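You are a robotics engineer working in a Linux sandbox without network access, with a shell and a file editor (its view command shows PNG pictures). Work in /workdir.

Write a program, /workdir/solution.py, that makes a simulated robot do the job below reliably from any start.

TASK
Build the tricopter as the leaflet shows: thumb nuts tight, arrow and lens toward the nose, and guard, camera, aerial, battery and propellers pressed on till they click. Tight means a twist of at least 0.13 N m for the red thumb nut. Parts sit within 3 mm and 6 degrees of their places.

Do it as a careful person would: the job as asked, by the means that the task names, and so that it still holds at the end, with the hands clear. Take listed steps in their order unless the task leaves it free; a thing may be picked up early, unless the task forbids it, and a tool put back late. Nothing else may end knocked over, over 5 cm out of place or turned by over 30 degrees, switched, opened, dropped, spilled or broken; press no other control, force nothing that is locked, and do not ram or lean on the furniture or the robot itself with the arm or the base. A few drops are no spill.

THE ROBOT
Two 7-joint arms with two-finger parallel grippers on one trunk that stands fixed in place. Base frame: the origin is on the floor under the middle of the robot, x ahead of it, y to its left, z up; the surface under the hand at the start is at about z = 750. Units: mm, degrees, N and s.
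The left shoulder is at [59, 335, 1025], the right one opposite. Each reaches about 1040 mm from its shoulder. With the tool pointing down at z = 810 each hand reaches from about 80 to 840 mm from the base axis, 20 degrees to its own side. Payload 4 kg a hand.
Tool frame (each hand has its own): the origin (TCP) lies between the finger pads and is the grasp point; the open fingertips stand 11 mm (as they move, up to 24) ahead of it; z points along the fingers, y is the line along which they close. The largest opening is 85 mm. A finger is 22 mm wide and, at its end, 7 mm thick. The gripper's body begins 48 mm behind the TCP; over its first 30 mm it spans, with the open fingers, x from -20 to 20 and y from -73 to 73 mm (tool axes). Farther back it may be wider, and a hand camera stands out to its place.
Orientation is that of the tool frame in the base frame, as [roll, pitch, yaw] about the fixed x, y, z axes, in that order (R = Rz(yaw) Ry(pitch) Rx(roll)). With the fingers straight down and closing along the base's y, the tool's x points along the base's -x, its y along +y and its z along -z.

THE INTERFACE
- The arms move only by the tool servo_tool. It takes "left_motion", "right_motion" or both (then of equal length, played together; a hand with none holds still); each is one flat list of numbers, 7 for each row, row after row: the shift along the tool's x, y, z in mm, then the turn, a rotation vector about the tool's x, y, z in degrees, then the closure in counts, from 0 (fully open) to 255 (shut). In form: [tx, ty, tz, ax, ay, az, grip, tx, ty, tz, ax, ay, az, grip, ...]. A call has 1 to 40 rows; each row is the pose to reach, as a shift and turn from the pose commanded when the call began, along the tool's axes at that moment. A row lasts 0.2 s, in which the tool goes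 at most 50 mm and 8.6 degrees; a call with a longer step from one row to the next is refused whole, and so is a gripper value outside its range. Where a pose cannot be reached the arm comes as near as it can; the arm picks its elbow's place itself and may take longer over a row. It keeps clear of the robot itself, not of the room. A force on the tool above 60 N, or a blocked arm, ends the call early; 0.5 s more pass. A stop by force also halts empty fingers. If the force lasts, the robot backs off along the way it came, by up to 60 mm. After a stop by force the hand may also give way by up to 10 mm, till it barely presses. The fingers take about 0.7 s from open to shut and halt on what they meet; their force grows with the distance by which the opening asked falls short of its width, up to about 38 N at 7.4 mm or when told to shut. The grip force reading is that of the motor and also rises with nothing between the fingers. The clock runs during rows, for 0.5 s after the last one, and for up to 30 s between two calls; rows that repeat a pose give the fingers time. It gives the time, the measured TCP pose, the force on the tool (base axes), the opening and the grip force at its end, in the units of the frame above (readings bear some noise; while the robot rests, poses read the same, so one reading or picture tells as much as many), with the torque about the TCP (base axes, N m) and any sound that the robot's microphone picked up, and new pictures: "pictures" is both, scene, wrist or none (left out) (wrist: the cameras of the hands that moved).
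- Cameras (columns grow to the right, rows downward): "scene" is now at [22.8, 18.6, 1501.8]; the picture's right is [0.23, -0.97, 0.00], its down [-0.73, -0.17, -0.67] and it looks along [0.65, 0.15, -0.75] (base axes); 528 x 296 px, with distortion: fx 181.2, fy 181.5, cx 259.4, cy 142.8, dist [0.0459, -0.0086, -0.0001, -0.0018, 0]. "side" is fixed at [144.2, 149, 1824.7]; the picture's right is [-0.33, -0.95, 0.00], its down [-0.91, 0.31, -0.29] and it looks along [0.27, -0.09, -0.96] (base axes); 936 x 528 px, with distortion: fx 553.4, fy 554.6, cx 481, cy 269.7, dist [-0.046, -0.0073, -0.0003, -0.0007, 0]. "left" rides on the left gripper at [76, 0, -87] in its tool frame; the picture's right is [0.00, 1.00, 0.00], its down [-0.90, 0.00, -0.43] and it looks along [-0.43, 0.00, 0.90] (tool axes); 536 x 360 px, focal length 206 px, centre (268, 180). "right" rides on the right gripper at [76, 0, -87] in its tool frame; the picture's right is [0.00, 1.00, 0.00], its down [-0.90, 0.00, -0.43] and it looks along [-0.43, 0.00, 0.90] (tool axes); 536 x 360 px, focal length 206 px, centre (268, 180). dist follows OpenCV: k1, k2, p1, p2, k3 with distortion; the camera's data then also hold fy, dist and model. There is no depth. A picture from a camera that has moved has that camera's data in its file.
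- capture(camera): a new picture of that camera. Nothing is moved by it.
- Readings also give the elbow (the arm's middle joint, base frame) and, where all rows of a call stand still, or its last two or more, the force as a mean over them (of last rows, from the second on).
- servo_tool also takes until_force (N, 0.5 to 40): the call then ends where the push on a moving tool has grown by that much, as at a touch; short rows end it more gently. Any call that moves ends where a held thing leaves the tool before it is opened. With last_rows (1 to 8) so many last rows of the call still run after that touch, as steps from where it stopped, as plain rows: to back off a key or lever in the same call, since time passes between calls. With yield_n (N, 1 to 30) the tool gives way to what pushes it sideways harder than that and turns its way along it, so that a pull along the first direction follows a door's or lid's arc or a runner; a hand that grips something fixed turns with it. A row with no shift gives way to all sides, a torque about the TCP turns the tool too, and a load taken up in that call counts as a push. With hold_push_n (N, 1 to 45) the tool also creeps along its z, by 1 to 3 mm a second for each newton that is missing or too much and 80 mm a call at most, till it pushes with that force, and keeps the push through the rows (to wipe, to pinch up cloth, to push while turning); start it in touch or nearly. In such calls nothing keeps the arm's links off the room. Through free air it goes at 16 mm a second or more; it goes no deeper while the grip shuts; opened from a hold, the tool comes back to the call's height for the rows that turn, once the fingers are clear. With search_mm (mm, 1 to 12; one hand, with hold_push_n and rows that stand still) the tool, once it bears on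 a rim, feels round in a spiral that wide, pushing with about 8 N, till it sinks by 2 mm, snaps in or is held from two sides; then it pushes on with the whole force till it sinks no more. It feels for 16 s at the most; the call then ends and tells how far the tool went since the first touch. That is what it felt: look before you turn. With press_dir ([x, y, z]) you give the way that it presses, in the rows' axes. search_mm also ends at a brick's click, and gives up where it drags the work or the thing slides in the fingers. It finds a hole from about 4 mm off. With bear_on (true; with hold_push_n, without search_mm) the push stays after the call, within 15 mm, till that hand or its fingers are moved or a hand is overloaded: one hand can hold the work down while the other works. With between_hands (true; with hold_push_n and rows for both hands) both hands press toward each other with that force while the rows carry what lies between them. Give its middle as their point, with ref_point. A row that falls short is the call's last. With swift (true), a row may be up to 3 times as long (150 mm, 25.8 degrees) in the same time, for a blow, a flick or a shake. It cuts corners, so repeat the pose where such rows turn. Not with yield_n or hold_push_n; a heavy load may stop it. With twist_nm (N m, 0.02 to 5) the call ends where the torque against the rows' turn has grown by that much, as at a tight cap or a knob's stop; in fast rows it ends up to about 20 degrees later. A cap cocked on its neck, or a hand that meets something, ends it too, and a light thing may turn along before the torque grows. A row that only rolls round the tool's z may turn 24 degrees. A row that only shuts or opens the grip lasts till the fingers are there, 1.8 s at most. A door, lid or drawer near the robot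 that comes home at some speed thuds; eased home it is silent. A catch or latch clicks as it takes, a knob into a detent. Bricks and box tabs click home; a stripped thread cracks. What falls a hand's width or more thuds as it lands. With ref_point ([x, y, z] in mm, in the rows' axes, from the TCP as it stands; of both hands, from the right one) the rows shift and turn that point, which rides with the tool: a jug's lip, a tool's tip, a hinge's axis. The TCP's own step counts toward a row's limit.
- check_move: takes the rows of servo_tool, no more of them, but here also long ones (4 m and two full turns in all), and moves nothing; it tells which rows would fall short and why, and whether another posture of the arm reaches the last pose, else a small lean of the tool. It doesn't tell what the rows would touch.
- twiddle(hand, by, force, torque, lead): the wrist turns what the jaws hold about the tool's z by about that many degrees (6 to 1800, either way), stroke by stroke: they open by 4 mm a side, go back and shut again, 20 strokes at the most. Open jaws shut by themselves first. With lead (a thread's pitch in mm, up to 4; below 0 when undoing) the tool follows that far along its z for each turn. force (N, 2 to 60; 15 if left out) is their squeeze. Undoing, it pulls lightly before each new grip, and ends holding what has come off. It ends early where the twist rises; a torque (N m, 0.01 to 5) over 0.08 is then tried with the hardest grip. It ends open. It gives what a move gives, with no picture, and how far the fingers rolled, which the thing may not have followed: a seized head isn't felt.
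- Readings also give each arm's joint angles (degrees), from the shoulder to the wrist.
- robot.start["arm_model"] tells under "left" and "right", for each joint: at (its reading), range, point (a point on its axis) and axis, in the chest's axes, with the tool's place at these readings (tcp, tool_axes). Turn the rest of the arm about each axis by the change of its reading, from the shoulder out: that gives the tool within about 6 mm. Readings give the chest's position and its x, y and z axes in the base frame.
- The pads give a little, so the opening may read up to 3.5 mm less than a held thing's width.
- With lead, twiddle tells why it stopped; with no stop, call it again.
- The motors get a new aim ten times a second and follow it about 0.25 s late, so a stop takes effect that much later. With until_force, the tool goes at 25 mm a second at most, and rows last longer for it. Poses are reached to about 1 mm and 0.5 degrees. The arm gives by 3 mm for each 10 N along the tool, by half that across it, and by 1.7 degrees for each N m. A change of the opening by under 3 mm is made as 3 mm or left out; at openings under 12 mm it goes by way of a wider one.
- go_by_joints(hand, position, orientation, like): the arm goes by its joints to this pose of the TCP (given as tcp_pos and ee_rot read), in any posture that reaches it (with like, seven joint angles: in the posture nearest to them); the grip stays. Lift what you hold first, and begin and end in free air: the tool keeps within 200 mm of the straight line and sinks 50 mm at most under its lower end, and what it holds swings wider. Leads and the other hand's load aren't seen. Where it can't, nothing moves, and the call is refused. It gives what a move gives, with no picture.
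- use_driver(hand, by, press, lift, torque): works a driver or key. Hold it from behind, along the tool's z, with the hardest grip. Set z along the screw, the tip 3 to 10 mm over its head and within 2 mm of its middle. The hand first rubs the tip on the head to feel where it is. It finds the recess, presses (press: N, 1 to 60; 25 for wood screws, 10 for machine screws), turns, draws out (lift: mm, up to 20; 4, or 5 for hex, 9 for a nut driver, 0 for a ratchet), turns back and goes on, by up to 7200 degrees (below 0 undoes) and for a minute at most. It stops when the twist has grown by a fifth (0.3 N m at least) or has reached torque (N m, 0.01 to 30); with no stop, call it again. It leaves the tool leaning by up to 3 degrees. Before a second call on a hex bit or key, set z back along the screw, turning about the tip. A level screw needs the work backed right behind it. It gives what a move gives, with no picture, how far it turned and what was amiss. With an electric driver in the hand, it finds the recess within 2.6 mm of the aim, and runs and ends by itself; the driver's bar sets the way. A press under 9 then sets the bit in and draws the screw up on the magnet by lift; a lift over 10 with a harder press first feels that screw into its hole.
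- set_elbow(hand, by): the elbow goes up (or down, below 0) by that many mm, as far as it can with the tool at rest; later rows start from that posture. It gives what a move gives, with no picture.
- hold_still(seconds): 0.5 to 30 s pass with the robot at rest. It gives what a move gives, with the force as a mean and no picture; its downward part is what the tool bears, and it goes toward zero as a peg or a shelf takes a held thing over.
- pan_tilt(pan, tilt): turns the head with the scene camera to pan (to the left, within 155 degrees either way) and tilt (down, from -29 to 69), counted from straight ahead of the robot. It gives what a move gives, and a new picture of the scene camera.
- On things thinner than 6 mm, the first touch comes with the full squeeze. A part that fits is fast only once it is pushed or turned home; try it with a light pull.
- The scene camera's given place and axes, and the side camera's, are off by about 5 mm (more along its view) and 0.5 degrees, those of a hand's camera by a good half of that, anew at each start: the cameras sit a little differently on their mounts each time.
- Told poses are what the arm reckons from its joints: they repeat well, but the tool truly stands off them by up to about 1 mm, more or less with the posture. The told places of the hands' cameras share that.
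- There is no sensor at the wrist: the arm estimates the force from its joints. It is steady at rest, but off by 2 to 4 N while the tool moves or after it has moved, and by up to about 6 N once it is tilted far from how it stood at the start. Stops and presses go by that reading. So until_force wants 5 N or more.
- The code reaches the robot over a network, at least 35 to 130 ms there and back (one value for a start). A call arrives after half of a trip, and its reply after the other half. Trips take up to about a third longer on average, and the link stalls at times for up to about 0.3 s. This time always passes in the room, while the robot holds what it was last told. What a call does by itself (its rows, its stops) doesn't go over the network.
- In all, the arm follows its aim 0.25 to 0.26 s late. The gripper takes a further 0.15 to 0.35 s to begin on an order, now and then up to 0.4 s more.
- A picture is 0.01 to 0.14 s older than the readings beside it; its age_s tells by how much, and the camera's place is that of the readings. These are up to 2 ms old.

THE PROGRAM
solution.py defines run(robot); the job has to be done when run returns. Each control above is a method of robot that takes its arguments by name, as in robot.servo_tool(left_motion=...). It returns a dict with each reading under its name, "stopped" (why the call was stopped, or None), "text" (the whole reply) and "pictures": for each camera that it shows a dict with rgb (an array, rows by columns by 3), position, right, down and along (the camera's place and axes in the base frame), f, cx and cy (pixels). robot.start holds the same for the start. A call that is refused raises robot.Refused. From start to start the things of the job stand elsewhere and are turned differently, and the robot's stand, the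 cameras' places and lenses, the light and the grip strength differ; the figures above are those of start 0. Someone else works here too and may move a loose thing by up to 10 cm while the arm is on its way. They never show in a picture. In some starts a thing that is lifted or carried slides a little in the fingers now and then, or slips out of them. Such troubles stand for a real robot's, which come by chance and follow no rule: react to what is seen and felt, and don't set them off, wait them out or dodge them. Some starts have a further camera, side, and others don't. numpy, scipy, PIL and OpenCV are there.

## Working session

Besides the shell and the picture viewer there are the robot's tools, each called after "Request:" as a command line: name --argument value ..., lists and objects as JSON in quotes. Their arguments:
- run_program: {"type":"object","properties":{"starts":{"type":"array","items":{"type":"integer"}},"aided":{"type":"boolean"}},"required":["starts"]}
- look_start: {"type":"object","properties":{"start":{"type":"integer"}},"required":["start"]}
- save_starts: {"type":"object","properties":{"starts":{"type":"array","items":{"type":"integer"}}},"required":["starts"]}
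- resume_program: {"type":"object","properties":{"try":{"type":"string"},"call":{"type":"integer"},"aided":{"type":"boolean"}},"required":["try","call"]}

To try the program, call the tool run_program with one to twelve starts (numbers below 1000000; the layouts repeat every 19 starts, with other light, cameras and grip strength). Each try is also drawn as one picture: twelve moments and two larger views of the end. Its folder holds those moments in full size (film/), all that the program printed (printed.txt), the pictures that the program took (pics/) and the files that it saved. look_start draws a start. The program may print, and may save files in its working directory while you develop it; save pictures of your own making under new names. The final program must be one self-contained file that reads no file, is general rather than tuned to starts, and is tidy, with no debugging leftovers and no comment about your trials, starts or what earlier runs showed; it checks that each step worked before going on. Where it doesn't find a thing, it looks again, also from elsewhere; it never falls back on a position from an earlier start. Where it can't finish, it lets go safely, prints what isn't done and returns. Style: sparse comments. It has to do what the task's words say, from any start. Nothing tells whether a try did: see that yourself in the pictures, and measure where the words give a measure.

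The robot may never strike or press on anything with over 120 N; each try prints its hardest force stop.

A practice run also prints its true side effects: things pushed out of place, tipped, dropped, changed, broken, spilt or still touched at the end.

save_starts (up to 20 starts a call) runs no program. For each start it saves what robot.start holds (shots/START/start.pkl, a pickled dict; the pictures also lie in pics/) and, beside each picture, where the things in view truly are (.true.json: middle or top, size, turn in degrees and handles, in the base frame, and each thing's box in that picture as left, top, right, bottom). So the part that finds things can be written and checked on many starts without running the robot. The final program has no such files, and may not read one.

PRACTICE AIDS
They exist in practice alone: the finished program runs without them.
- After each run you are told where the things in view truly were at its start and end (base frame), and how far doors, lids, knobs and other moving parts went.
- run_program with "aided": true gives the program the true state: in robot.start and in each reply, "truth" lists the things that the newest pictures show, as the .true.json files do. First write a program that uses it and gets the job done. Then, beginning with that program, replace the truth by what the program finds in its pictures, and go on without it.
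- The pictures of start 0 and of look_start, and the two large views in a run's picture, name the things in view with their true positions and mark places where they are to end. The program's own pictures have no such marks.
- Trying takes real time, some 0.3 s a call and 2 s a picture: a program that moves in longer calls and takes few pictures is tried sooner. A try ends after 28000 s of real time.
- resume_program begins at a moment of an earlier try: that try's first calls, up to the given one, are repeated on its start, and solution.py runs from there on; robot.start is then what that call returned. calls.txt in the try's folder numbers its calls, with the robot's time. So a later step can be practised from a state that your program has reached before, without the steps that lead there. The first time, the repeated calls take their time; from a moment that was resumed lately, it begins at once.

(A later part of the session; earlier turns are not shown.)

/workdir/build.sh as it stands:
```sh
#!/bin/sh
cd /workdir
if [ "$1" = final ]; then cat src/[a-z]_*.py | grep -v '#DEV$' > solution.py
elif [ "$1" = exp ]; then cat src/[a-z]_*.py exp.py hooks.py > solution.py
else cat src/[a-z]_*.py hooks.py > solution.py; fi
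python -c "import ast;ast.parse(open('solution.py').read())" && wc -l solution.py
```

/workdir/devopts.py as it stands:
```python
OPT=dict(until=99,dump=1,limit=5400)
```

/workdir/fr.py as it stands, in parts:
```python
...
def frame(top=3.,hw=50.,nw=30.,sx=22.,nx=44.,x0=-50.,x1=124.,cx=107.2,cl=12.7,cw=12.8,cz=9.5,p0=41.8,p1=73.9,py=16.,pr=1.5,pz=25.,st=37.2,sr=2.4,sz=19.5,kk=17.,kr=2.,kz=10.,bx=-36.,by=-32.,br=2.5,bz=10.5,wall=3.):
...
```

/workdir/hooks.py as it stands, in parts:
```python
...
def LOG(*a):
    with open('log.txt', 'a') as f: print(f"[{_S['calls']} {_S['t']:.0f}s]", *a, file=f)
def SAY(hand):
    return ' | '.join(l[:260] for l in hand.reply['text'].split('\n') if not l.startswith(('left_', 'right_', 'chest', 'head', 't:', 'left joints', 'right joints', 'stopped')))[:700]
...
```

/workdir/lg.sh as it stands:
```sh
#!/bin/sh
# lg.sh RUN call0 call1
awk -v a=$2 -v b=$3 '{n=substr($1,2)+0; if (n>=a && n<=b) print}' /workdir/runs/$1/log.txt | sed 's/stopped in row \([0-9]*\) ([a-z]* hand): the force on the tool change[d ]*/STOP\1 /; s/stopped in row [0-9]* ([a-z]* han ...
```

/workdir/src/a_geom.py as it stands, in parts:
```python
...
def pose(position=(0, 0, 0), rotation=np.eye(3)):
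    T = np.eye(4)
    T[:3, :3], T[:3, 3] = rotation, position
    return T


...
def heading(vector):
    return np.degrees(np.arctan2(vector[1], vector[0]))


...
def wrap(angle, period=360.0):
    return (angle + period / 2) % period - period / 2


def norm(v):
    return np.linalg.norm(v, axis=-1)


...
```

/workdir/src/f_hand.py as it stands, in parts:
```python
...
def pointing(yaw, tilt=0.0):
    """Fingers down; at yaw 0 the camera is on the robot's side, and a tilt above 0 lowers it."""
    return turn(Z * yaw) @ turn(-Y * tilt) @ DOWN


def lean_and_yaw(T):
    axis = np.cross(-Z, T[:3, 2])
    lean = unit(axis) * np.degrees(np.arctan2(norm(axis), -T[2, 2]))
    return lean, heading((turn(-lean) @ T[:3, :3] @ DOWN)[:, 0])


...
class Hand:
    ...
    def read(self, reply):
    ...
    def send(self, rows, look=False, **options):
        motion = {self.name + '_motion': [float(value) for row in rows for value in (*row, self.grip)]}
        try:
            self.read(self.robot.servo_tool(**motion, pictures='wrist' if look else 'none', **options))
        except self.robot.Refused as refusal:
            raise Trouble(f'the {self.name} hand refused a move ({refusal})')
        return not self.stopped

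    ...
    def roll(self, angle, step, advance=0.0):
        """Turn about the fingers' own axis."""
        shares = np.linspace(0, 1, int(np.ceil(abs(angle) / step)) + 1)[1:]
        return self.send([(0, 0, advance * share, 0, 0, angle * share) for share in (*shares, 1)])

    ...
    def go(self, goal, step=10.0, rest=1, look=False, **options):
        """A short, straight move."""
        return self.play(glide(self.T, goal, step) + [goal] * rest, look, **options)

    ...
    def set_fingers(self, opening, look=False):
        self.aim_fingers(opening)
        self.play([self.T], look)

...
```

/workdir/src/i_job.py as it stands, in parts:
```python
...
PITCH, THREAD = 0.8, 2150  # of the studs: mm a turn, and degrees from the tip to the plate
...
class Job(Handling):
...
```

View /tmp/a.png

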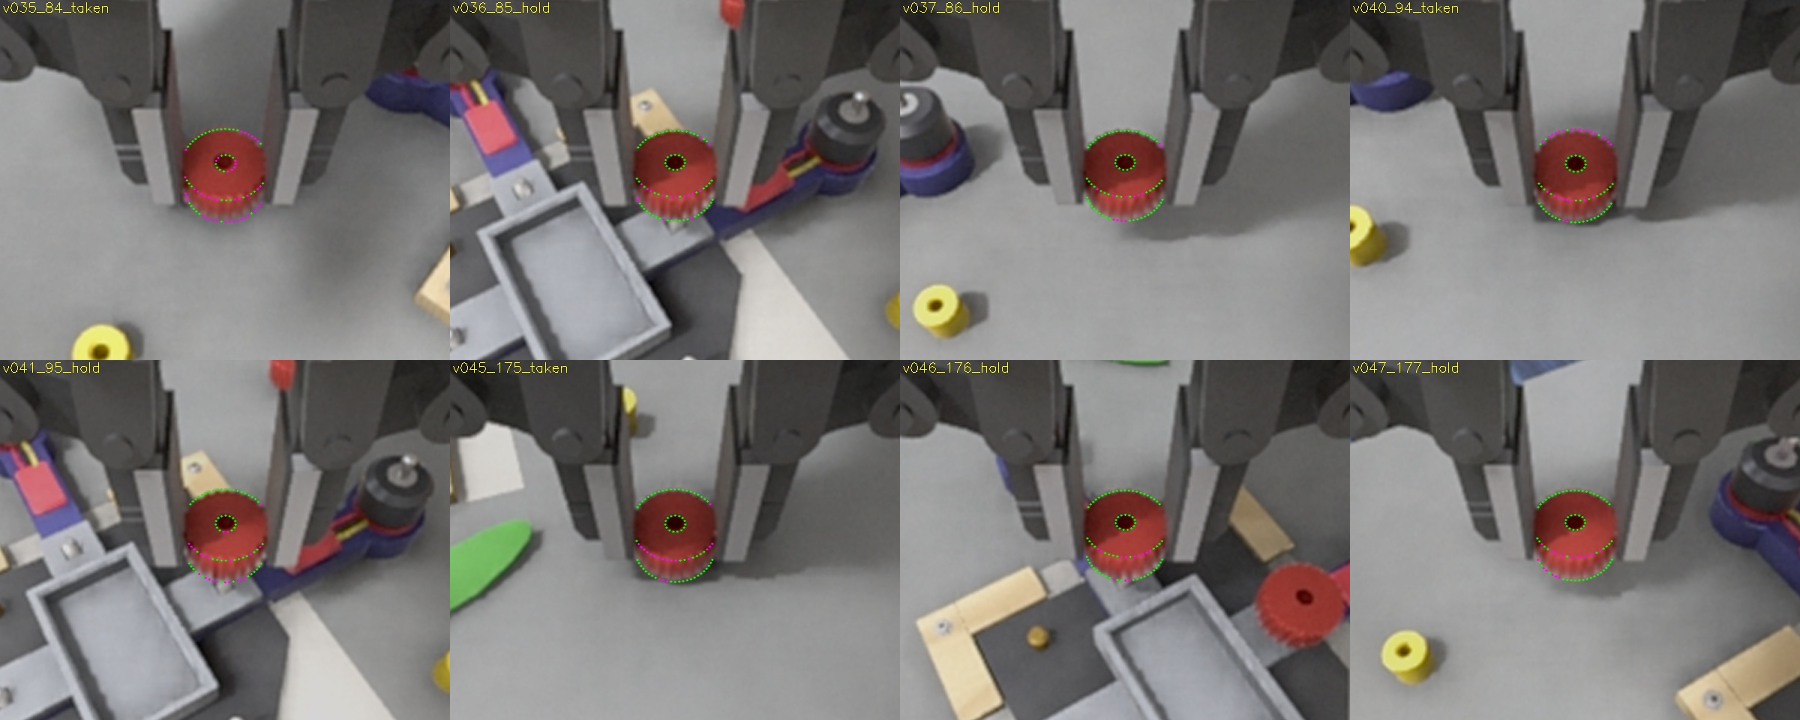

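```bash
cd /workdir; ./lg.sh 016_start20 186 385 | grep -v "CHECKPOINT" | awk '/twist/{printf "%s\n", " tw " $4; next} /stroke/{printf "%s", $0; next} {print}'
```

```text
[186 539s]  hold 0.77 84 [ 0.05  0.09  0.18  0.02 -0.   -0.  ] free 0.82 [-1.11  0.06  1.88  0.78  0.1  -0.  ] op 22.8
[186 539s]  frame 0.81 671 [-0.17  0.21  0.18  0.11 -0.06 -0.27] [0.06 0.08 0.17 0.07]
[186 539s]  off [-0.39  0.04  0.8 ] [ 0.3   0.21 -0.  ]
[188 543s]  insert tail thumb nut err [0.69 0.12 3.8 ] [-0.4 -1.   3.2] STOP8 
[189 545s]   stroke 150 err [ 1.09 -0.18  3.8 ] f [ 2.7 -3.4  1.1] op 22.8 j7 102.8 None  tw -0.01
[194 555s]   stroke 330 err [ 1.49 -0.18  3.7 ] f [ 2.1 -1.9  2.7] op 22.8 j7 103.1 None  tw -0.02
[199 564s]   stroke 510 err [1.99 0.12 3.5 ] f [ 3.6 -2.8  0.7] op 22.8 j7 102.5 None  tw -0.08
[204 574s]   stroke 690 err [1.19 0.22 2.9 ] f [ 1.3 -5.8  1.7] op 22.4 j7 102.7 None  tw 0.04
[209 584s]   stroke 870 err [ 1.69 -0.08  2.7 ] f [ 2.6 -1.9  0.3] op 22.4 j7 102.5 None  tw 0.11
[214 593s]   stroke 1050 err [1.89 0.02 1.7 ] f [ 3.  -2.6  0.6] op 22.4 j7 102.5 None  tw 0.05
[219 602s]   stroke 1230 err [1.19 0.02 1.4 ] f [ 0.8 -1.6  1.3] op 22.4 j7 102.2 None  tw -0.1
[224 612s]   stroke 1410 err [1.49 0.12 0.5 ] f [ 3.5 -2.3 -0.5] op 22.4 j7 102.4 None  tw 0.01
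[229 621s]   stroke 1590 err [1.59 0.02 1.1 ] f [ 1.  -3.2  0.1] op 22.4 j7 102.4 None  tw -0.04
[234 631s]   stroke 1770 err [ 0.99 -0.08 -0.4 ] f [ 1.8 -2.5  0.6] op 22.4 j7 102.3 None  tw -0.09
[239 640s]   stroke 1950 err [ 1.49 -0.28  0.4 ] f [ 1.5 -3.6  0.9] op 22.4 j7 102.1 None  tw 0.05
[244 650s]   stroke 2130 err [1.89 0.02 0.3 ] f [ 2.6 -4.9 -0.1] op 22.4 j7 102.7 None  tw 0.06
[249 662s]   stroke 2310 err [ 0.19 -0.18 -0.5 ] f [ 0.4 -4.9  2.4] op 22.4 j7 161.5 None  tw 0.1
[254 676s]   stroke 2490 err [ 0.69 -0.18 -0.1 ] f [-0.2 -3.1 -0.1] op 22.8 j7 163.0 None  tw 0.07
[259 690s]   stroke 2670 err [-0.41 -0.28  0.3 ] f [ 1.7 -5.8  2.7] op 22.8 j7 166.5 None  tw 0.14
[264 703s]   stroke 2850 err [-0.11 -0.28  0.4 ] f [-0.2  0.   3.2] op 22.8 j7 168.4 None  tw 0.08
[269 717s]   stroke 3030 err [ 0.29 -0.08 -0.5 ] f [ 1.6 -1.   1.7] op 22.8 j7 172.0 None  tw -0.05
[274 732s]   stroke 3210 err [ 0.09 -0.28  1.1 ] f [ 1.1 -1.2  2.9] op 22.8 j7 168.4 None  tw 0.07
[279 745s]   stroke 3390 err [ 0.29 -0.28 -0.1 ] f [ 0.8 -3.3  0. ] op 22.8 j7 172.1 None  tw 0.11
[284 759s]   stroke 3570 err [ 0.19 -0.18 -0.9 ] f [ 1.9 -3.2  2.4] op 22.8 j7 168.6 None  tw 0.07
[289 774s]   stroke 3750 err [ 0.69 -0.08  0.8 ] f [ 1.5 -2.5  1. ] op 22.8 j7 171.4 None  tw 0.03
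[294 789s]   stroke 3930 err [-0.01 -0.28 -0.3 ] f [ 0.3 -1.6 -0.1] op 22.8 j7 167.7 None  tw 0.16
[300 801s] TROUBLE Lost a thumb nut did not take
[304 818s] examine thumb nut []
[317 866s] stock guard [(0.77, 339.0, -234.0, 750.0, 11)]
[317 866s] stock board [(0.69, 521.0, -212.0, 761.0, 35)]
[317 866s] stock propeller [(0.79, 677.0, 54.0, 749.0, 117), (0.74, 333.0, 82.0, 749.0, 40), (0.73, 447.0, -129.0, 749.0, 75)]
[317 866s] stock battery [(0.78, 411.0, -309.0, 750.0, 15)]
[317 866s] stock thumb nut [(0.74, 417.0, 153.0, 750.0, -1)]
[317 866s] stock sleeve [(0.93, 624.0, 129.0, 750.0, 0), (0.9, 559.0, 120.0, 750.0, 0), (0.87, 542.0, -112.0, 750.0, 0), (0.84, 389.0, -96.0, 750.0, 0)]
[317 866s] stock aerial [(0.67, 584.0, -68.0, 757.0, 178)]
[317 866s] stock camera [(0.74, 586.0, -278.0, 750.0, -25)]
[317 866s] fetch thumb nut right cost 1.5 tip [ 0.  0. 10.] at [417.26 153.47 749.61]
[318 901s] relocate thumb nut [0.88] 0.88 moved [-1.1  -0.51 -0.11] -1.5 z 749.5
[321 906s]  shut: op 22.8 of 22.5 err [0.28 0.05 0.37] f [ 0.7 -0.1 -1.7] 31.5
[321 906s]  taken 0.87 1.0 83 [-0.15 -0.09  0.02 -0.03  0.02  0.  ]
[322 910s]  hold 0.69 83 [-0.    0.1   0.08  0.02  0.03 -0.  ] free 0.8 [ 0.13 -0.17  1.18 -0.09  2.97  0.  ] op 22.8
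[322 910s]  frame 0.7 728 [-0.24  0.38  0.05 -0.04  0.07 -0.12] [0.07 0.12 0.23 0.09]
[322 910s]  off [-0.32 -0.01  0.47] [ 0.18  0.12 -0.18]
[324 914s]  insert tail thumb nut err [ 0.49  0.02 14.77] [ 0.2  0.2 -1.3] STOP5 
[325 915s]  hold 0.7 82 [-0.02  0.01  0.06  0.01  0.04 -0.  ] free 0.81 [-0.31 -0.18  1.11 -0.49  2.03  0.02] op 22.4
[325 915s]  frame 0.7 753 [ 0.33  0.33  0.04 -0.04  0.08 -0.09] [0.07 0.11 0.23 0.08]
[325 915s]  off [-0.34  0.16  0.56] [-0.47 -0.24  0.05]
[327 919s]  insert tail thumb nut err [ 0.45  0.63 14.7 ] [ 0.6  0.4 -1.1] STOP4 
[328 920s]  hold 0.75 82 [-0.1   0.04 -0.01  0.02  0.08 -0.  ] free 0.83 [-0.47 -0.17  1.06 -0.28  1.99  0.01] op 22.4
[328 920s]  frame 0.7 727 [-0.21  0.13  0.2  -0.03  0.05 -0.  ] [0.07 0.12 0.23 0.08]
[328 920s]  off [0.04 0.28 0.3 ] [-0.06 -0.07  0.03]
[330 924s]  insert tail thumb nut err [ 0.34  0.23 14.47] [-1.5 -0.4 -0.5] STOP5 
[331 925s] TROUBLE Trouble the tail thumb nut does not go on
[332 929s]  hold 0.81 81 [-0.3  -0.05 -0.21 -0.03  0.07  0.  ] free 0.99 [-2.48 -0.16  3.09 -0.44 -0.19  0.01] op 22.4
[334 933s]  set down [-0.37 -0.12 -0.58] None [ 0.   1.3 -1. ]
[336 937s] relocate thumb nut [0.74] 0.74 moved [ 1.53  2.08 -0.08] 0.0 z 749.92
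[350 986s] stock guard [(0.79, 339.0, -234.0, 750.0, 11)]
[350 986s] stock board [(0.57, 521.0, -211.0, 761.0, 35)]
[350 986s] stock propeller [(0.8, 334.0, 82.0, 749.0, 40), (0.75, 677.0, 54.0, 749.0, 116), (0.73, 447.0, -129.0, 749.0, 75)]
[350 986s] stock battery [(0.74, 412.0, -309.0, 750.0, 15)]
[350 986s] stock thumb nut [(0.82, 433.0, 152.0, 749.0, -3)]
[350 986s] stock sleeve [(0.91, 542.0, -112.0, 750.0, 0), (0.9, 624.0, 129.0, 750.0, 0), (0.88, 389.0, -95.0, 750.0, 1), (0.87, 559.0, 119.0, 750.0, 0)]
[350 986s] stock aerial [(0.65, 584.0, -68.0, 756.0, -2)]
[350 986s] stock camera [(0.74, 586.0, -278.0, 749.0, -26)]
[350 986s] fetch thumb nut right cost 1.5 tip [ 0.  0. 10.] at [432.52 152.48 749.2 ]
[351 1021s] relocate thumb nut [0.81] 0.81 moved [-1.19 -0.6  -0.12] 0.2 z 749.09
[354 1026s]  shut: op 22.8 of 22.5 err [ 0.18 -0.37  1.28] f [ 0.8  0.5 -0.6] 31.8
[354 1026s]  taken 0.85 1.0 84 [-0.18 -0.04  0.02 -0.01  0.02 -0.  ]
[355 1030s]  hold 0.72 83 [ 0.04 -0.04  0.14 -0.01  0.05 -0.  ] free 0.8 [-0.48  0.02  1.71  0.09  2.17 -0.  ] op 22.8
[355 1030s]  frame 0.71 746 [ 0.22 -0.11 -0.1  -0.04  0.09  0.08] [0.07 0.12 0.22 0.09]
[355 1030s]  off [ 0.11 -0.31 -0.05] [0.29 0.14 0.24]
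[357 1034s]  insert tail thumb nut err [ 0.49  0.16 13.11] [-0.3 -0.2 -1.7] STOP7 
[358 1036s]  hold 0.18 84 [ 0.17  0.03  0.15  0.01 -0.06  0.  ] free 0.8 [-1.41 -0.07 -2.15 -0.25  1.68  0.01] op 22.8
[358 1036s] TROUBLE Slid the thumb nut slid in the fingers
[359 1040s]  hold 0.82 83 [-0.06 -0.03  0.01  0.    0.01 -0.  ] free 0.98 [-2.39  0.05  2.35  0.12 -2.2   0.  ] op 22.8
[361 1044s]  set down [-0.68 -0.3  -0.77] None [ 0.1  1.1 -1.4]
[363 1047s] relocate thumb nut [0.78] 0.78 moved [ 2.24  1.28 -0.12] 0.5 z 749.88
[363 1047s] fetch thumb nut right cost 1.6 tip [ 0.  0. 10.] at [382.24 -38.72 749.88]
[364 1050s] relocate thumb nut [0.8] 0.8 moved [ 0.31  0.15 -0.09] 0.6 z 749.79
[367 1055s]  shut: op 22.8 of 22.5 err [-0.35 -0.12  0.38] f [-0.4 -1.3 -0.8] 31.6
[367 1055s]  taken 0.78 1.0 83 [-0.03  0.05  0.02  0.01  0.01 -0.  ]
[368 1059s]  hold 0.61 83 [ 0.01  0.1   0.06  0.02  0.03 -0.  ] free 0.79 [-0.55 -0.14  2.09 -0.17  2.28  0.01] op 22.8
[368 1059s] TROUBLE Slid the thumb nut slid in the fingers
[369 1063s]  hold 0.87 86 [-0.12 -0.02 -0.01 -0.    0.02  0.  ] free 0.99 [-3.14 -0.06  3.3   0.13 -2.96 -0.01] op 22.8
[371 1067s]  set down [ 0.53  0.84 -1.02] None [-0.2 -0.1 -1.4]
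[373 1070s] relocate thumb nut [0.75] 0.75 moved [ 3.08  3.02 -0.1 ] 0.3 z 749.9
[373 1070s] fetch thumb nut right cost 1.6 tip [ 0.  0. 10.] at [383.08 -36.98 749.9 ]
[374 1074s] relocate thumb nut [0.79] 0.79 moved [ 0.04  0.1  -0.06] -0.2 z 749.83
[377 1079s]  shut: op 22.8 of 22.5 err [-0.21  0.49 -0.36] f [-0.1 -0.4  1.8] 32.3
[377 1079s]  taken 0.73 1.0 85 [ 0.04 -0.16  0.01 -0.04  0.   -0.  ]
[378 1082s]  hold 0.64 85 [ 0.01 -0.03  0.05 -0.01  0.02 -0.  ] free 0.83 [-0.75 -0.25  2.26 -0.66  2.56  0.03] op 22.8
[378 1082s] TROUBLE Slid the thumb nut slid in the fingers
[379 1086s]  hold 0.91 86 [-0.19 -0.03 -0.12 -0.    0.02 -0.  ] free 0.99 [-1.99 -0.19  1.86  0.01 -1.92  0.  ] op 22.8
[381 1091s]  set down [-0.36  0.67 -0.86] None [ 0.3  0.  -0.7]
[383 1094s] relocate thumb nut [0.79] 0.79 moved [-0.5   1.38 -0.05] -0.4 z 749.95
```

```bash
cd /workdir; cat > nuts.py <<'EOF'
import re,sys,glob
for d in sorted(sum((glob.glob('runs/'+a+'*') for a in sys.argv[1:]),[])):
    L=open(d+'/log.txt').read().split('\n'); cur=[]; g=None
    for i,l in enumerate(L):
        if 'shut: op' in l: g=l.split()[-1]
        if 'fetch' in l: h=l.split(' cost')[0].split()[-1]
        if 'insert' in l and 'nut' in l:
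            if cur: print(' '.join(cur))
            cur=[d[-2:],h[0],l.split('insert ')[1][:4],'g'+g,'z'+re.search(r'err \[(.*?)\]',l).group(1).split()[2],'|']
        m=re.search(r'stroke (\d+).* op ([\d.]+)',l)
        if m and int(m.group(1))>1500: cur.append('%s:%s%s'%(m.group(1),L[i+1].split()[-1],'' if m.group(2)=='22.4' else '*' if m.group(2)=='22.8' else '('+m.group(2)+')'))
    print(' '.join(cur))
EOF
python nuts.py 016
```

```text
19 l left g29.0 z4.42 | 1590:-0.02(22.3) 1770:-0.05(22.3) 1950:-0.04(22.3) 2130:-0.01(22.3) 2310:0.03* 2490:0.02* 2670:0.09* 2850:0.03* 3030:0.16* 3210:0.15*
19 l righ g28.9 z4.29 | 1590:0.09* 1770:-0.03* 1950:-0.02* 2130:-0.02* 2310:0.13* 2490:0.14* 2670:0.2(22.3) 2850:0.04(22.3) 3030:-0.07* 3210:0.15* 3390:0.11* 3570:0.18*
19 r tail g29.0 z4.56 | 1590:-0.05* 1770:-0.01* 1950:0.0* 2130:-0.08* 2310:0.12* 2490:0.18* 2670:0.17*
20 l left g32.0 z4.26 | 1590:-0.12 1770:0.02 1950:-0.02 2130:-0.01 2310:0.1* 2490:0.18* 2670:0.19*
20 l tail g31.5 z3.8 | 1590:-0.04 1770:-0.09 1950:0.05 2130:0.06 2310:0.1 2490:0.07* 2670:0.14* 2850:0.08* 3030:-0.05* 3210:0.07* 3390:0.11* 3570:0.07* 3750:0.03* 3930:0.16*
20 r tail g31.5 z14.77 |
20 r tail g31.5 z14.7 |
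20 r tail g31.5 z14.47 |
20 r tail g31.8 z13.11 |
21 l righ g43.5 z4.25 | 1590:-0.02* 1770:-0.01* 1950:0.1* 2130:-0.02* 2310:0.22 2490:0.17*
21 l tail g43.6 z3.9 | 1590:0.06* 1770:-0.02* 1950:-0.02* 2130:-0.02* 2310:0.16* 2490:0.11 2670:0.22*
21 l left g43.6 z4.5 | 1590:0.03* 1770:0.03* 1950:-0.03* 2130:0.0* 2310:0.12* 2490:0.3 2670:0.15 2850:0.15* 3030:0.06* 3210:0.09* 3390:0.14* 3570:0.14* 3750:0.3*
22 l tail g31.5 z4.63 | 1590:-0.04* 1770:-0.12 1950:-0.24 2130:-0.19 2310:0.13* 2490:0.45* 2670:0.09* 2850:0.34*
22 l righ g32.0 z4.87 | 1590:-0.08 1770:-0.07 1950:-0.06 2130:-0.02 2310:0.04* 2490:0.09* 2670:0.09* 2850:0.09* 3030:0.11* 3210:0.58* 3390:0.17*
22 r left g32.3 z4.8 | 1590:0.0 1770:-0.03 1950:-0.07 2130:-0.02 2310:0.12* 2490:0.09* 2670:0.08* 2850:0.15* 3030:0.17* 3210:0.15*
23 l righ g42.7 z3.84 | 1590:0.05(22.7) 1770:-0.15(22.7) 1950:-0.01(22.7) 2130:0.09(22.7) 2310:0.34(22.7) 2490:0.18
23 l tail g42.8 z3.34 | 1590:0.03(22.7) 1770:-0.01(22.7) 1950:-0.09(22.7) 2130:-0.03(22.7) 2310:0.15(0.0) 2490:-0.01(0.0)
23 l left g42.8 z3.76 | 1590:-0.16(22.7) 1770:0.05(22.7) 1950:-0.1(22.7) 2130:0.0(22.7) 2310:0.19(22.7) 2490:0.02(22.7) 2670:0.26(22.7)
24 l righ g32.9 z4.33 | 1590:0.03(22.9) 1770:-0.04(22.9) 1950:-0.01(22.9) 2130:-0.04(22.9) 2310:0.15(22.9) 2490:0.23(22.9) 2670:0.22(22.9)
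24 l tail g32.7 z4.34 | 1590:0.0(22.9) 1770:-0.03(22.9) 1950:0.05(22.9) 2130:0.02(22.9) 2310:0.11(22.9) 2490:0.03(22.9) 2670:0.21(22.9) 2850:0.17(22.9)
24 l left g32.7 z4.68 | 1590:-0.02(22.6) 1770:0.02(22.6) 1950:-0.02(22.9) 2130:0.03(22.9) 2310:0.12(22.9) 2490:0.0(22.9) 2670:0.08(22.9) 2850:0.17(22.9) 3030:0.13(22.9) 3210:0.14(22.9) 3390:0.09(22.9) 3570:0.21(22.9)
```

```bash
cd /workdir; cat exp.py | head -80; for r in 011_start7 012_start2 013_start2 014_start2; do echo "=== $r"; wc -l runs/$r/log.txt; done; tail -60 runs/014_start2/log.txt | cut -c1-260
```

```text
def st(hand, tag, goal):
    r = hand.reply; n = hand.name
    tr = [(t['centre'], t['yaw'], t['tilt']) for t in r.get('truth') or [] if 'nut' in t['name'] and norm(np.array(t['centre'][:2]) - goal[:2, 3]) < 8]
    LOG('  ', tag, 'err', hand.T[:3, 3] - goal[:3, 3], 'lean', lean_and_yaw(hand.T)[0][:2], 'f', hand.force, 'tq', r[n + '_wrist_torque'][2], 'op', hand.opening, r[n + '_gripper_force'], 'j7', hand.joints[6], (hand.stopped or '')[:90], SAY(hand), tr)

def fit(self, part, move, seat):
    hand, held = move.hand, inv(move.hand.T) @ part.T
    turned = flat(0, 0, 0, yaw_of(inv(self.place_of(seat)) @ move.goal))
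    self.move_frame(hand.frame)
    goal = lambda height: shifted(self.place_of(seat) @ turned @ inv(held), Z * height)
    self.travel(hand, goal(seat.entry + 12), part, look=True)
    for _ in range(2):
        held = self.check_hold(hand, part, held, (1.5, 0.3, 1.0, 0.2, 0.2, 0.2))
        self.locate(hand, seat, part)
        if hand.is_at(goal(seat.entry + 12), 1.0, 1.0):
            break
        hand.go(goal(seat.entry + 12), 3, rest=2, look=True)
    hand.go(goal(seat.entry + 4), 4)
    hand.go(goal(-1.5), 1.5, until_force=7, look=True)
    st(hand, 'touch', goal(0))
    z = hand.T[2, 3] - goal(0)[2, 3]
    yaw0 = lean_and_yaw(hand.T)[1]
    g0 = goal(0); centre = self.place_of(seat)[:2, 3]
    at = lambda yaw, z: pose((*centre, g0[2, 3] + z), pointing(yaw))
    lo = yaw0 + (hand.joints[6] - 100) / 0.85
    hi = lo + 240
    yaw = yaw0
    def roll(a, b, z0, z1, step=20, look=False, **o):
        first = inv(hand.T) @ at(a, z0)
        n = int(np.ceil(abs(b - a) / step))
        R = first[:3, :3]
        rows = [[*first[:3, 3], *turn_of(first), hand.grip]]
        for k in [*range(1, n + 1), n]:
            T = inv(hand.T) @ at(a + (b - a) * k / n, z0 + (z1 - z0) * k / n)
            rows.append([*T[:3, 3], *turn_of(T), hand.grip])
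        hand.read(self.robot.servo_tool(**{hand.name + '_motion': np.ravel(rows).tolist()}, pictures='wrist' if look else 'none', **o))
        return not hand.stopped
    lo = yaw0 + (hand.joints[6] - 135) / 0.85
    hi = lo + 200
    for k in range(17):
        hand.set_fingers(22.5 - 4 if k < 14 else 0)
        st(hand, f'  grip', g0)
        z1 = max(z - 0.8 * (yaw - lo) / 360, 1.0)
        ok = roll(yaw, lo, z, z1, step=20 if k < 15 else 6, look=True, **(dict(twist_nm=0.5) if k in (13, 15) else {}))
        st(hand, f'stroke {k}', g0)
        z = z1
        hand.set_fingers(30)
        st(hand, f'  open', g0)
        roll(lean_and_yaw(hand.T)[1] + 360 * round((lo + 100 - lean_and_yaw(hand.T)[1]) / 360), hi, z, z); yaw = hi
    part.T, part.seat = self.place_of(seat) @ turned, seat
    self.let_go(hand, 32)
Job.fit = fit

def build(self):
    if OPT['exp'] == 'nut': return _build(self)
    hand = self.hands[1]; B = self.blocks.pop()
    hand.aim_fingers(0)
    d = unit([0.5, -1, 0])
    start = pose(B[:3, 3] - d * 34 + Z * 27, pointing(-60))
    self.travel(hand, shifted(start, Z * 40), look=True)
    hand.go(start, 5, until_force=8)
    st(hand, 'down', start)
    hand.go(shifted(start, d * 20), 1.5, until_force=8)
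    st(hand, 'push', start)
    hand.go(start, 3)
    hand.rise(40, look=True)
    SHOW('block', hand.view(), [(BLOCK, B)])
_build, Job.build = Job.build, build
=== 011_start7
3 runs/011_start7/log.txt
=== 012_start2
45 runs/012_start2/log.txt
=== 013_start2
64 runs/013_start2/log.txt
=== 014_start2
64 runs/014_start2/log.txt
[60 222s] fetch thumb nut left cost 1.9 tip [ 0.  0. 10.] at [681.11 258.63 749.82]
[61 227s] relocate thumb nut [0.94] moved [-0.04  0.55 -0.12] 0.2 z 749.7
[63 231s]  down: err [-0.68  0.42  0.27] f [-0.7 -1.   0.3]
[64 232s]  shut: op 22.8 of 22.5 err [-0.68  0.32  0.57] f [-0.8 -1.4  1. ] 39.8
[64 232s]  hold 0.84 1.0 85 [-0.33 -0.13  0.04 -0.03  0.02  0.  ] op 22.8
[65 237s]  hold 0.89 1.0 85 [-0.2  -0.07  0.34 -0.01  0.01  0.  ] op 22.8
[65 237s]  frame 0.92 319 [ 0.55  0.21 -0.16  0.07  0.01  0.09] [0.11 0.2  0.26 0.12]
[67 241s]    touch err [-0.5   0.25  4.83] lean [ 0.4 -0. ] f [ 0.1 -1.8  1.7] tq 0.18 op 22.8 39.3 j7 41.6 stopped in row 8 (left hand): the force on the tool changed by as much as was asked; the c  [([551.0, 43.0, 778.0], 163.0, 0)]
[68 243s]      grip err [-0.5   0.25  4.83] lean [ 0.4 -0. ] f [ 0.3 -1.9  0.8] tq 0.18 op 22.8 21.5 j7 41.6   [([551.0, 43.0, 778.0], 163.0, 0)]
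[69 245s]    stroke 0 err [-0.   -0.55  4.43] lean [-0.19  0.07] f [-0.2 -0.8  0.1] tq 0.2 op 22.8 20.8 j7 133.2   [([551.0, 43.0, 778.0], 53.0, 0)]
[70 246s]      open err [ 0.3  -0.35  4.53] lean [-0.19  0.07] f [ 0.3 -0.3  0.2] tq 0.22 op 30.4 0.1 j7 133.2   [([551.0, 43.0, 778.0], 53.0, 0)]
[72 251s]      grip err [ 0.1  -0.55  4.13] lean [0. 0.] f [-0.5 -0.6  1. ] tq 0.03 op 22.8 19.3 j7 0.8   [([551.0, 43.0, 778.0], 53.0, 0)]
[73 255s]    stroke 1 err [-0.9  -0.85  4.23] lean [-0.09  0.03] f [-3.8 -2.4  0.1] tq 0.13 op 22.4 18.8 j7 135.5   [([552.0, 43.0, 778.0], -145.0, 0)]
[74 256s]      open err [0.3  0.25 4.23] lean [-0.09  0.03] f [-1.5 -1.8  0.6] tq 0.15 op 30.0 0.1 j7 135.8   [([551.0, 43.0, 777.0], -145.0, 0)]
[76 261s]      grip err [-1.1  -0.65  4.23] lean [ 0.1 -0.1] f [-0.3 -2.2 -0.8] tq 0.13 op 22.4 19.7 j7 3.4   [([551.0, 43.0, 777.0], -145.0, 0)]
[77 264s]    stroke 2 err [-0.6  -0.45  3.93] lean [-0.19  0.07] f [-5.4 -2.4  0.1] tq 0.01 op 22.4 19.3 j7 136.6   [([552.0, 43.0, 777.0], 14.0, 0)]
[78 267s]      open err [-0.5  -0.55  4.23] lean [-0.32  0.01] f [-0.3 -1.9  0.3] tq 0.08 op 30.0 0.0 j7 137.0   [([551.0, 43.0, 777.0], 14.0, 0)]
[80 272s]      grip err [ 0.8  -0.05  3.63] lean [ 0.3 -0.1] f [ 0.5 -2.2 -0.2] tq 0.23 op 22.4 19.1 j7 1.8   [([551.0, 44.0, 777.0], 13.0, 0)]
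[81 275s]    stroke 3 err [-1.4   0.05  3.23] lean [0.13 0.06] f [-3.8 -1.9  0. ] tq 0.12 op 22.8 18.5 j7 136.2   [([552.0, 43.0, 777.0], 173.0, 0)]
[82 276s]      open err [-0.1   0.15  3.33] lean [0.13 0.06] f [-0.2 -1.5  0.4] tq 0.1 op 30.0 0.0 j7 136.0   [([552.0, 43.0, 777.0], 173.0, 0)]
[84 281s]      grip err [ 0.1  -0.25  2.53] lean [-0.1  0.2] f [-0.5 -1.3 -0.2] tq 0.24 op 22.8 18.9 j7 2.2   [([551.0, 43.0, 777.0], 173.0, 0)]
[85 285s]    stroke 4 err [-0.7  -0.65  2.83] lean [-0.03 -0.09] f [-3.1 -1.4 -1. ] tq 0.11 op 22.8 18.8 j7 136.1   [([552.0, 43.0, 777.0], -28.0, 0)]
[86 286s]      open err [0.2  0.15 3.23] lean [-0.07 -0.19] f [-1.  -0.9 -0.4] tq 0.08 op 30.0 0.1 j7 136.3   [([551.0, 43.0, 776.0], -28.0, 0)]
[88 291s]      grip err [-0.7  -0.85  2.73] lean [-0.   0.1] f [-1.  -0.6  0.1] tq 0.11 op 22.8 18.8 j7 3.2   [([551.0, 43.0, 776.0], -28.0, 0)]
[89 295s]    stroke 5 err [-0.2  -0.75  2.83] lean [ 0.06 -0.13] f [-3.7 -2.2  0.5] tq 0.01 op 22.8 19.4 j7 136.5   [([552.0, 43.0, 776.0], 131.0, 0)]
[90 296s]      open err [-0.1   0.15  2.93] lean [ 0.06 -0.13] f [-0.7 -1.2  0. ] tq -0.04 op 29.6 0.1 j7 136.6   [([551.0, 43.0, 776.0], 130.0, 0)]
[92 301s]      grip err [-0.   -0.85  2.03] lean [0.1 0. ] f [ 0.1 -0.4  1. ] tq 0.04 op 22.8 19.2 j7 3.8   [([551.0, 43.0, 776.0], 131.0, 0)]
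[93 304s]    stroke 6 err [-0.7  -0.05  2.03] lean [-0.13 -0.06] f [-5.1 -1.6  0.2] tq 0.0 op 22.8 18.6 j7 137.2   [([552.0, 43.0, 776.0], -71.0, 0)]
[94 306s]      open err [-0.8   0.05  1.73] lean [-0.13 -0.06] f [-0.6 -1.4 -0.4] tq -0.01 op 30.0 0.0 j7 137.8   [([551.0, 43.0, 775.0], -71.0, 0)]
[96 311s]      grip err [ 0.4  -0.25  1.93] lean [0.1 0.1] f [ 0.5 -0.9  0.7] tq 0.09 op 22.8 18.9 j7 3.4   [([551.0, 43.0, 775.0], -71.0, 0)]
[97 315s]    stroke 7 err [-1.1  -0.15  1.93] lean [-0.22 -0.02] f [-4.7 -1.6  0.4] tq 0.05 op 22.8 19.1 j7 137.4   [([552.0, 43.0, 775.0], 87.0, 0)]
[98 316s]      open err [ 0.1  -0.45  2.03] lean [-0.22 -0.03] f [-0.1 -1.4  0.1] tq 0.14 op 29.6 0.0 j7 137.2   [([551.0, 43.0, 775.0], 87.0, 0)]
[100 321s]      grip err [-0.1  -0.35  0.73] lean [0.4 0.1] f [-0.6 -1.6 -0.3] tq 0.01 op 22.8 19.1 j7 0.4   [([551.0, 44.0, 775.0], 87.0, 0)]
[101 324s]    stroke 8 err [-0.5  -0.45  0.93] lean [-0.26 -0.12] f [-3.6 -1.1  0.9] tq 0.07 op 22.8 19.1 j7 135.7   [([552.0, 43.0, 775.0], -114.0, 0)]
[102 326s]      open err [ 0.2  -0.05  1.43] lean [-0.16 -0.15] f [0.2 0.  1. ] tq 0.13 op 30.0 0.2 j7 135.5   [([551.0, 43.0, 774.0], -114.0, 0)]
[104 331s]      grip err [-0.6  -0.45  0.93] lean [-0.1  0.2] f [-1.7 -0.4  1.3] tq 0.15 op 22.8 18.5 j7 2.2   [([552.0, 43.0, 774.0], -114.0, 0)]
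[105 334s]    stroke 9 err [-0.3  -0.55  0.83] lean [-0.1  -0.28] f [-3.7 -0.7  0.6] tq 0.16 op 22.8 18.2 j7 134.9   [([552.0, 43.0, 774.0], 47.0, 0)]
[106 336s]      open err [0.9  0.45 1.03] lean [-0.1  -0.28] f [-0.7 -0.5  0.3] tq 0.15 op 29.6 0.1 j7 134.7   [([551.0, 43.0, 774.0], 47.0, 0)]
[108 341s]      grip err [-0.4  -0.35  0.53] lean [-0.   0.1] f [-0.5 -1.8  0.2] tq 0.16 op 22.8 19.7 j7 0.4   [([551.0, 43.0, 774.0], 47.0, 0)]
[109 344s]    stroke 10 err [-0.1  -0.35  1.03] lean [-0.06  0.13] f [-0.5 -2.   0.7] tq 0.09 op 22.8 19.3 j7 135.5   [([551.0, 43.0, 774.0], -153.0, 1)]
[110 346s]      open err [-0.   -0.45  1.03] lean [0.03 0.09] f [-0.2 -1.8  0.8] tq 0.11 op 30.0 0.1 j7 135.5   [([551.0, 43.0, 773.0], -153.0, 0)]
[112 350s]      grip err [-0.1  -0.55  1.53] lean [ 0.  -0.1] f [-1.2 -0.8  0.3] tq 0.35 op 22.8 19.0 j7 4.4   [([552.0, 43.0, 773.0], -153.0, 0)]
[113 354s]    stroke 11 err [-0.4  -0.45  1.53] lean [0.2  0.25] f [-3.3 -0.9  2.4] tq 0.18 op 22.8 19.6 j7 137.5   [([551.0, 43.0, 773.0], 135.0, 0)]
[114 355s]      open err [-0.2  -0.45  0.93] lean [0.2  0.25] f [-0.4 -1.7  0.5] tq 0.04 op 29.6 0.1 j7 137.6   [([551.0, 43.0, 773.0], 135.0, 0)]
[116 360s]      grip err [ 0.3  -0.25  1.03] lean [-0.2 -0.1] f [ 0.  -1.1  0.1] tq 0.15 op 22.8 18.4 j7 1.6   [([551.0, 43.0, 773.0], 135.0, 0)]
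[117 364s]    stroke 12 err [-0.8  -0.45  1.53] lean [0.03 0.09] f [-2.9 -0.9  3.1] tq 0.16 op 22.8 17.3 j7 134.9   [([551.0, 43.0, 773.0], 134.0, 0)]
[118 365s]      open err [-0.8   0.25  1.33] lean [0.03 0.09] f [-0.5 -1.3 -0.4] tq 0.15 op 29.6 0.1 j7 135.0   [([551.0, 43.0, 773.0], 134.0, 0)]
[120 370s]      grip err [-0.   -0.55  0.33] lean [ 0.2 -0.1] f [ 0.1 -1.1  0.4] tq 0.22 op 22.8 18.6 j7 4.3   [([551.0, 43.0, 773.0], 134.0, 0)]
[121 373s]    stroke 13 err [ 0.6  -0.35  4.53] lean [-0.23 -0.34] f [-2.  -1.3  4.6] tq 0.05 op 17.2 0.1 j7 137.0   [([551.0, 43.0, 773.0], 133.0, 0)]
[122 375s]      open err [ 0.9  -0.15  4.73] lean [-0.23 -0.34] f [-0.6 -1.   0.2] tq 0.03 op 30.0 0.0 j7 137.2   [([551.0, 43.0, 773.0], 133.0, 0)]
[124 380s]      grip err [-0.8  -0.05 -2.37] lean [0.2 0.2] f [-1.6 -1.1 -0.4] tq 0.08 op 22.8 39.8 j7 0.3   [([550.0, 43.0, 773.0], 134.0, 0)]
[125 383s]    stroke 14 err [ 0.5  -0.75  1.53] lean [-0.03 -0.09] f [-1.2 -2.1 -0.2] tq 0.17 op 22.8 39.3 j7 135.5   [([551.0, 43.0, 775.0], 113.0, 1)]
[126 385s]      open err [0.1  0.15 0.83] lean [-0.03 -0.09] f [-1.1 -0.6  0.4] tq 0.12 op 29.6 0.1 j7 135.4   [([551.0, 43.0, 773.0], 114.0, 0)]
[128 390s]      grip err [-0.4  -1.05  1.13] lean [-0.2  0.2] f [-0.7 -0.5  0.5] tq 0.07 op 22.8 40.4 j7 2.1   [([551.0, 43.0, 773.0], 114.0, 0)]
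[129 398s]    stroke 15 err [-0.   -0.85  0.73] lean [ 0.12 -0.26] f [-1.  -2.5 -0.1] tq 0.44 op 22.8 39.4 j7 166.8   [([551.0, 43.0, 773.0], 111.0, 0)]
[130 399s]      open err [-0.1   0.35  1.03] lean [ 0.12 -0.26] f [-1.2 -1.2  0.6] tq 0.16 op 29.6 0.0 j7 166.9   [([551.0, 43.0, 773.0], 111.0, 0)]
[132 404s]      grip err [ 0.1  -0.65  1.63] lean [0.1 0.2] f [-1.6 -1.2  0.4] tq 0.05 op 22.8 39.4 j7 7.2   [([551.0, 43.0, 773.0], 111.0, 0)]
[133 412s]    stroke 16 err [-0.5  -0.35  0.23] lean [ 0.06 -0.13] f [-0.6 -3.8 -0.5] tq 0.33 op 22.8 40.0 j7 172.3   [([551.0, 43.0, 773.0], 109.0, 0)]
[134 413s]      open err [-0.3  -0.05  0.23] lean [ 0.06 -0.13] f [-0.7 -1.1 -0.7] tq 0.07 op 29.6 0.1 j7 172.4   [([551.0, 43.0, 773.0], 109.0, 0)]
[137 421s] CHECKPOINT 5 real 378
```

```bash
cd /workdir; grep -h -A16 "twiddle" runs/01[0-3]_*/replies.txt | grep -v "^left_\|^right_\|^chest\|^head\|^t:\|joints allow\|^--\|servo_tool" | cut -c1-420 | head -60
```

```text
== 70 twiddle {'hand': 'left', 'by': 1440, 'force': 15, 'torque': 0.2, 'lead': 0.8} 
== 71 twiddle {'hand': 'left', 'by': 1440, 'force': 15, 'torque': 0.2, 'lead': 0.8} 
== 72 twiddle {'hand': 'left', 'by': 1440, 'force': 15, 'torque': 0.2, 'lead': 0.8} 
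== 84 twiddle {'hand': 'left', 'by': 1440, 'force': 15, 'torque': 0.2, 'lead': 0.8} 
== 85 twiddle {'hand': 'left', 'by': 1440, 'force': 15, 'torque': 0.2, 'lead': 0.8} 
== 86 twiddle {'hand': 'left', 'by': 1440, 'force': 15, 'torque': 0.2, 'lead': 0.8} 
== 98 twiddle {'hand': 'left', 'by': 1440, 'force': 15, 'torque': 0.2, 'lead': 0.8} 
== 99 twiddle {'hand': 'left', 'by': 1440, 'force': 15, 'torque': 0.2, 'lead': 0.8} 
== 104 twiddle {'hand': 'left', 'by': 360, 'force': 15, 'torque': 0.2, 'lead': 0.8} 
== 107 twiddle {'hand': 'left', 'by': 360, 'force': 15, 'torque': 0.2, 'lead': 0.8} 
== 110 twiddle {'hand': 'left', 'by': 360, 'force': 15, 'torque': 0.2, 'lead': 0.8} 
```

```bash
cd /workdir; grep -l twiddle runs/*/replies.txt; grep -h -A32 "twiddle" runs/01[0-3]_*/replies.txt | grep -v "^left_\|^right_\|^chest\|^head\|^t:\|joints allow\|^--\|servo_tool" | cut -c1-520 | head -40; grep -h "twiddle\|rolled" runs/01[0-3]_*/log.txt | cut -c1-500 | head -20
```

```text
runs/008_start17/replies.txt
runs/010_start2/replies.txt
runs/013_start2/replies.txt
== 70 twiddle {'hand': 'left', 'by': 1440, 'force': 15, 'torque': 0.2, 'lead': 0.8} 
fingers rolled: 850.0
strokes: 6
== 71 twiddle {'hand': 'left', 'by': 1440, 'force': 15, 'torque': 0.2, 'lead': 0.8} 
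fingers rolled: 900.0
strokes: 6
== 72 twiddle {'hand': 'left', 'by': 1440, 'force': 15, 'torque': 0.2, 'lead': 0.8} 
fingers rolled: 425.0
strokes: 5
stopped: the twist at the wrist rose to the torque asked for
== 84 twiddle {'hand': 'left', 'by': 1440, 'force': 15, 'torque': 0.2, 'lead': 0.8} 
fingers rolled: 850.0
strokes: 6
== 85 twiddle {'hand': 'left', 'by': 1440, 'force': 15, 'torque': 0.2, 'lead': 0.8} 
fingers rolled: 900.0
strokes: 6
== 86 twiddle {'hand': 'left', 'by': 1440, 'force': 15, 'torque': 0.2, 'lead': 0.8} 
fingers rolled: 192.0
strokes: 3
stopped: the grip shut on nothing
== 98 twiddle {'hand': 'left', 'by': 1440, 'force': 15, 'torque': 0.2, 'lead': 0.8} 
fingers rolled: 920.0
strokes: 6
== 99 twiddle {'hand': 'left', 'by': 1440, 'force': 15, 'torque': 0.2, 'lead': 0.8} 
fingers rolled: 733.0
strokes: 6
stopped: the grip shut on nothing
== 104 twiddle {'hand': 'left', 'by': 360, 'force': 15, 'torque': 0.2, 'lead': 0.8} 
fingers rolled: 360.0
strokes: 4
== 107 twiddle {'hand': 'left', 'by': 360, 'force': 15, 'torque': 0.2, 'lead': 0.8} 
fingers rolled: 360.0
strokes: 4
== 110 twiddle {'hand': 'left', 'by': 360, 'force': 15, 'torque': 0.2, 'lead': 0.8} 
fingers rolled: 160.0
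strokes: 2
stopped: the grip shut on nothing
[70 304s]  twiddle err [-0.81  0.56  2.85] [-0.2 -0.9  1.1] None 33.6 fingers rolled: 850.0 | strokes: 6
[71 376s]  twiddle err [-1.41  0.86  0.75] [-0.6 -0.5  0. ] None 34.4 fingers rolled: 900.0 | strokes: 6
[72 427s]  twiddle err [-1.41  1.06  0.25] [-1.2 -0.8 -0.8] the twist at the wrist rose to the torque asked for 34.4 fingers rolled: 425.0 | strokes: 5
[84 514s]  twiddle err [-0.22  1.34  2.87] [-0.2 -1.9  0.6] None 34.4 fingers rolled: 850.0 | strokes: 6
[85 586s]  twiddle err [0.58 1.64 1.57] [-0.7 -1.3 -0.7] None 34.4 fingers rolled: 900.0 | strokes: 6
[86 626s]  twiddle err [0.28 1.84 4.47] [-0.9 -1.8 -0.3] the grip shut on nothing 0.0 fingers rolled: 192.0 | strokes: 3
[98 713s]  twiddle err [-0.97 -0.95  3.12] [-1.4 -1.1  0.2] None 34.4 fingers rolled: 920.0 | strokes: 6
[99 799s]  twiddle err [-0.37 -1.55  6.12] [-0.3 -0.5 -0.3] the grip shut on nothing 0.0 fingers rolled: 733.0 | strokes: 6
[104 348s]    twiddle err [-0.01  1.75  4.21] lean [0.29 0.13] f [ 0.7 -0.8  0.2] tq 0.08 op 34.4 0.0 j7 44.7  fingers rolled: 360.0 | strokes: 4 [([552.0, 117.0, 777.0], 9.0, 0)]
[107 384s]    twiddle err [-0.41  1.15  3.51] lean [-0.48  0.13] f [-0.5 -0.9 -0.9] tq 0.03 op 34.4 0.1 j7 36.2  fingers rolled: 360.0 | strokes: 4 [([551.0, 117.0, 776.0], 9.0, 0)]
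[110 408s]    twiddle err [1.39 0.25 8.31] lean [ 0.37 -0.18] f [-1.5 -0.9 -0.3] tq 0.01 op 0.0 31.7 j7 12.9 the grip shut on nothing fingers rolled: 160.0 | strokes: 2 [([551.0, 117.0, 776.0], -151.0, 0)]
```

```bash
cd /workdir; grep -n "CHECKPOINT\|fetch" runs/016_start19/log.txt | head -24 | cut -c1-120; cat > exp.py <<'EOF'

def st(hand, tag, goal):
    r = hand.reply; n = hand.name
    tr = [(t['centre'], t['yaw'], t['tilt']) for t in r.get('truth') or [] if 'nut' in t['name'] and norm(np.array(t['centre'][:2]) - goal[:2, 3]) < 8]
    LOG('  ', tag, 'err', hand.T[:3, 3] - goal[:3, 3], 'f', hand.force, 'tq', r[n + '_wrist_torque'][2], 'op', hand.opening, r[n + '_gripper_force'], 'yaw', round(lean_and_yaw(hand.T)[1], 1), (hand.stopped or '')[:50], SAY(hand), tr)

def screw_down(self, hand, home):
    width, yaw = hand.opening, lean_and_yaw(hand.T)[1] + 30
    centre, height = (home @ hand.held)[:2, 3], hand.T[2, 3] - home[2, 3]
    nut, hand.load, turned, firm = hand.load, None, 0, 0
    for sweep in [150] + [180] * 13:
        turned += sweep
        advance = np.clip(height, 0, PITCH * sweep / 360)
        if turned < 2100:
            hand.roll(sweep, 20, advance)
        else:
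            for k in range(36):
                hand.send([(0, 0, 0, 0, 0, 5)], look=k % 2 == 1)
                st(hand, f'step {turned - 180 + 5 * k + 5}', home)
        hand.set_fingers(width + 8, look=True)
        st(hand, f'open {turned}', home)
        height -= advance
        hand.roll(-180, 20)
        hand.go(pose((*centre, home[2, 3] + height), pointing(yaw)), 3, rest=0)
        hand.set_fingers(0)
    # deep grip, fingers closing along the wall
    hand.set_fingers(width + 8)
    radial = heading(centre - self.frame[:2, 3])
    mid = yaw - 90 + wrap(radial - (yaw - 90), 180)
    for depth in (0, 4.5, 4.5, 4.5, 4.5):
        hand.go(pose((*centre, home[2, 3]), pointing(mid + 18)), 3)
        hand.go(pose((*centre, home[2, 3] - depth), pointing(mid + 18)), 3, until_force=8)
        hand.set_fingers(0)
        st(hand, f'deep {depth}', home)
        for k in range(9):
            hand.send([(0, 0, 0, 0, 0, 4)], look=k % 2 == 0)
            st(hand, f'  step', home)
        hand.set_fingers(width + 8, look=True)
        st(hand, f'open', home)
    raise SystemExit
Job.screw_down = screw_down
_check = Job.check_hold
def check_hold(self, hand):
    with contextlib.suppress(Slid): _check(self, hand)
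Job.check_hold = check_hold
EOF
```

```text
21:[18 77s] CHECKPOINT 0 real 228
22:[18 77s] fetch motor arm right cost 1.5 tip [66.  0.  3.] at [369.9  297.73 749.87]
35:[30 144s] CHECKPOINT 1 real 298
36:[30 144s] fetch propeller right cost 0.6 tip [0. 0. 3.] at [387.77  46.08 749.95]
43:[40 171s] CHECKPOINT 1 real 335
44:[40 171s] fetch motor arm right cost 1.7 tip [75.  0.  2.] at [314.88 165.16 750.03]
54:[49 201s] CHECKPOINT 2 real 369
55:[49 201s] fetch sleeve right cost 0.7 tip [0. 0. 3.] at [511.59 134.33 749.87]
62:[58 222s] CHECKPOINT 2 real 396
63:[58 222s] fetch motor arm left cost 2.4 tip [66.  0.  3.] at [466.23 256.83 749.81]
76:[69 252s] CHECKPOINT 3 real 437
78:[73 271s] fetch clamp plate left cost 1.1 tip [0. 0. 5.] at [570.37 322.88 750.13]
91:[83 309s] CHECKPOINT 4 real 522
92:[83 309s] fetch thumb nut left cost 1.5 tip [ 0.  0. 10.] at [507.91 190.23 749.61]
138:[179 520s] CHECKPOINT 5 real 948
139:[179 520s] fetch thumb nut left cost 1.7 tip [ 0.  0. 10.] at [ 498.48 -108.4   749.91]
189:[285 765s] CHECKPOINT 6 real 1485
190:[285 765s] fetch thumb nut right cost 1.8 tip [ 0.  0. 10.] at [403.37 142.62 749.85]
230:[367 939s] CHECKPOINT 7 real 1821
231:[367 939s] fetch sleeve right cost 0.9 tip [0. 0. 2.] at [ 586.94 -145.05  750.02]
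241:[376 966s] CHECKPOINT 8 real 1863
242:[376 966s] fetch sleeve right cost 1.0 tip [0. 0. 2.] at [425.06 -71.06 749.98]
253:[386 992s] CHECKPOINT 9 real 1908
254:[386 992s] fetch sleeve right cost 1.3 tip [3. 0. 2.] at [570.52 109.51 749.98]
```

```bash
cd /workdir; echo "OPT=dict(until=99,dump=1,call=83);OPT['from']='016_start19'" > devopts.py; ./build.sh exp; sed -n 80,86p runs/016_start19/calls.txt | cut -c1-150
```

```text
1944 solution.py
80 302.3 s servo_tool
81 305.5 s servo_tool
82 306.7 s servo_tool
83 308.9 s servo_tool
84 313.7 s servo_tool
85 315.0 s servo_tool
86 317.4 s servo_tool
```

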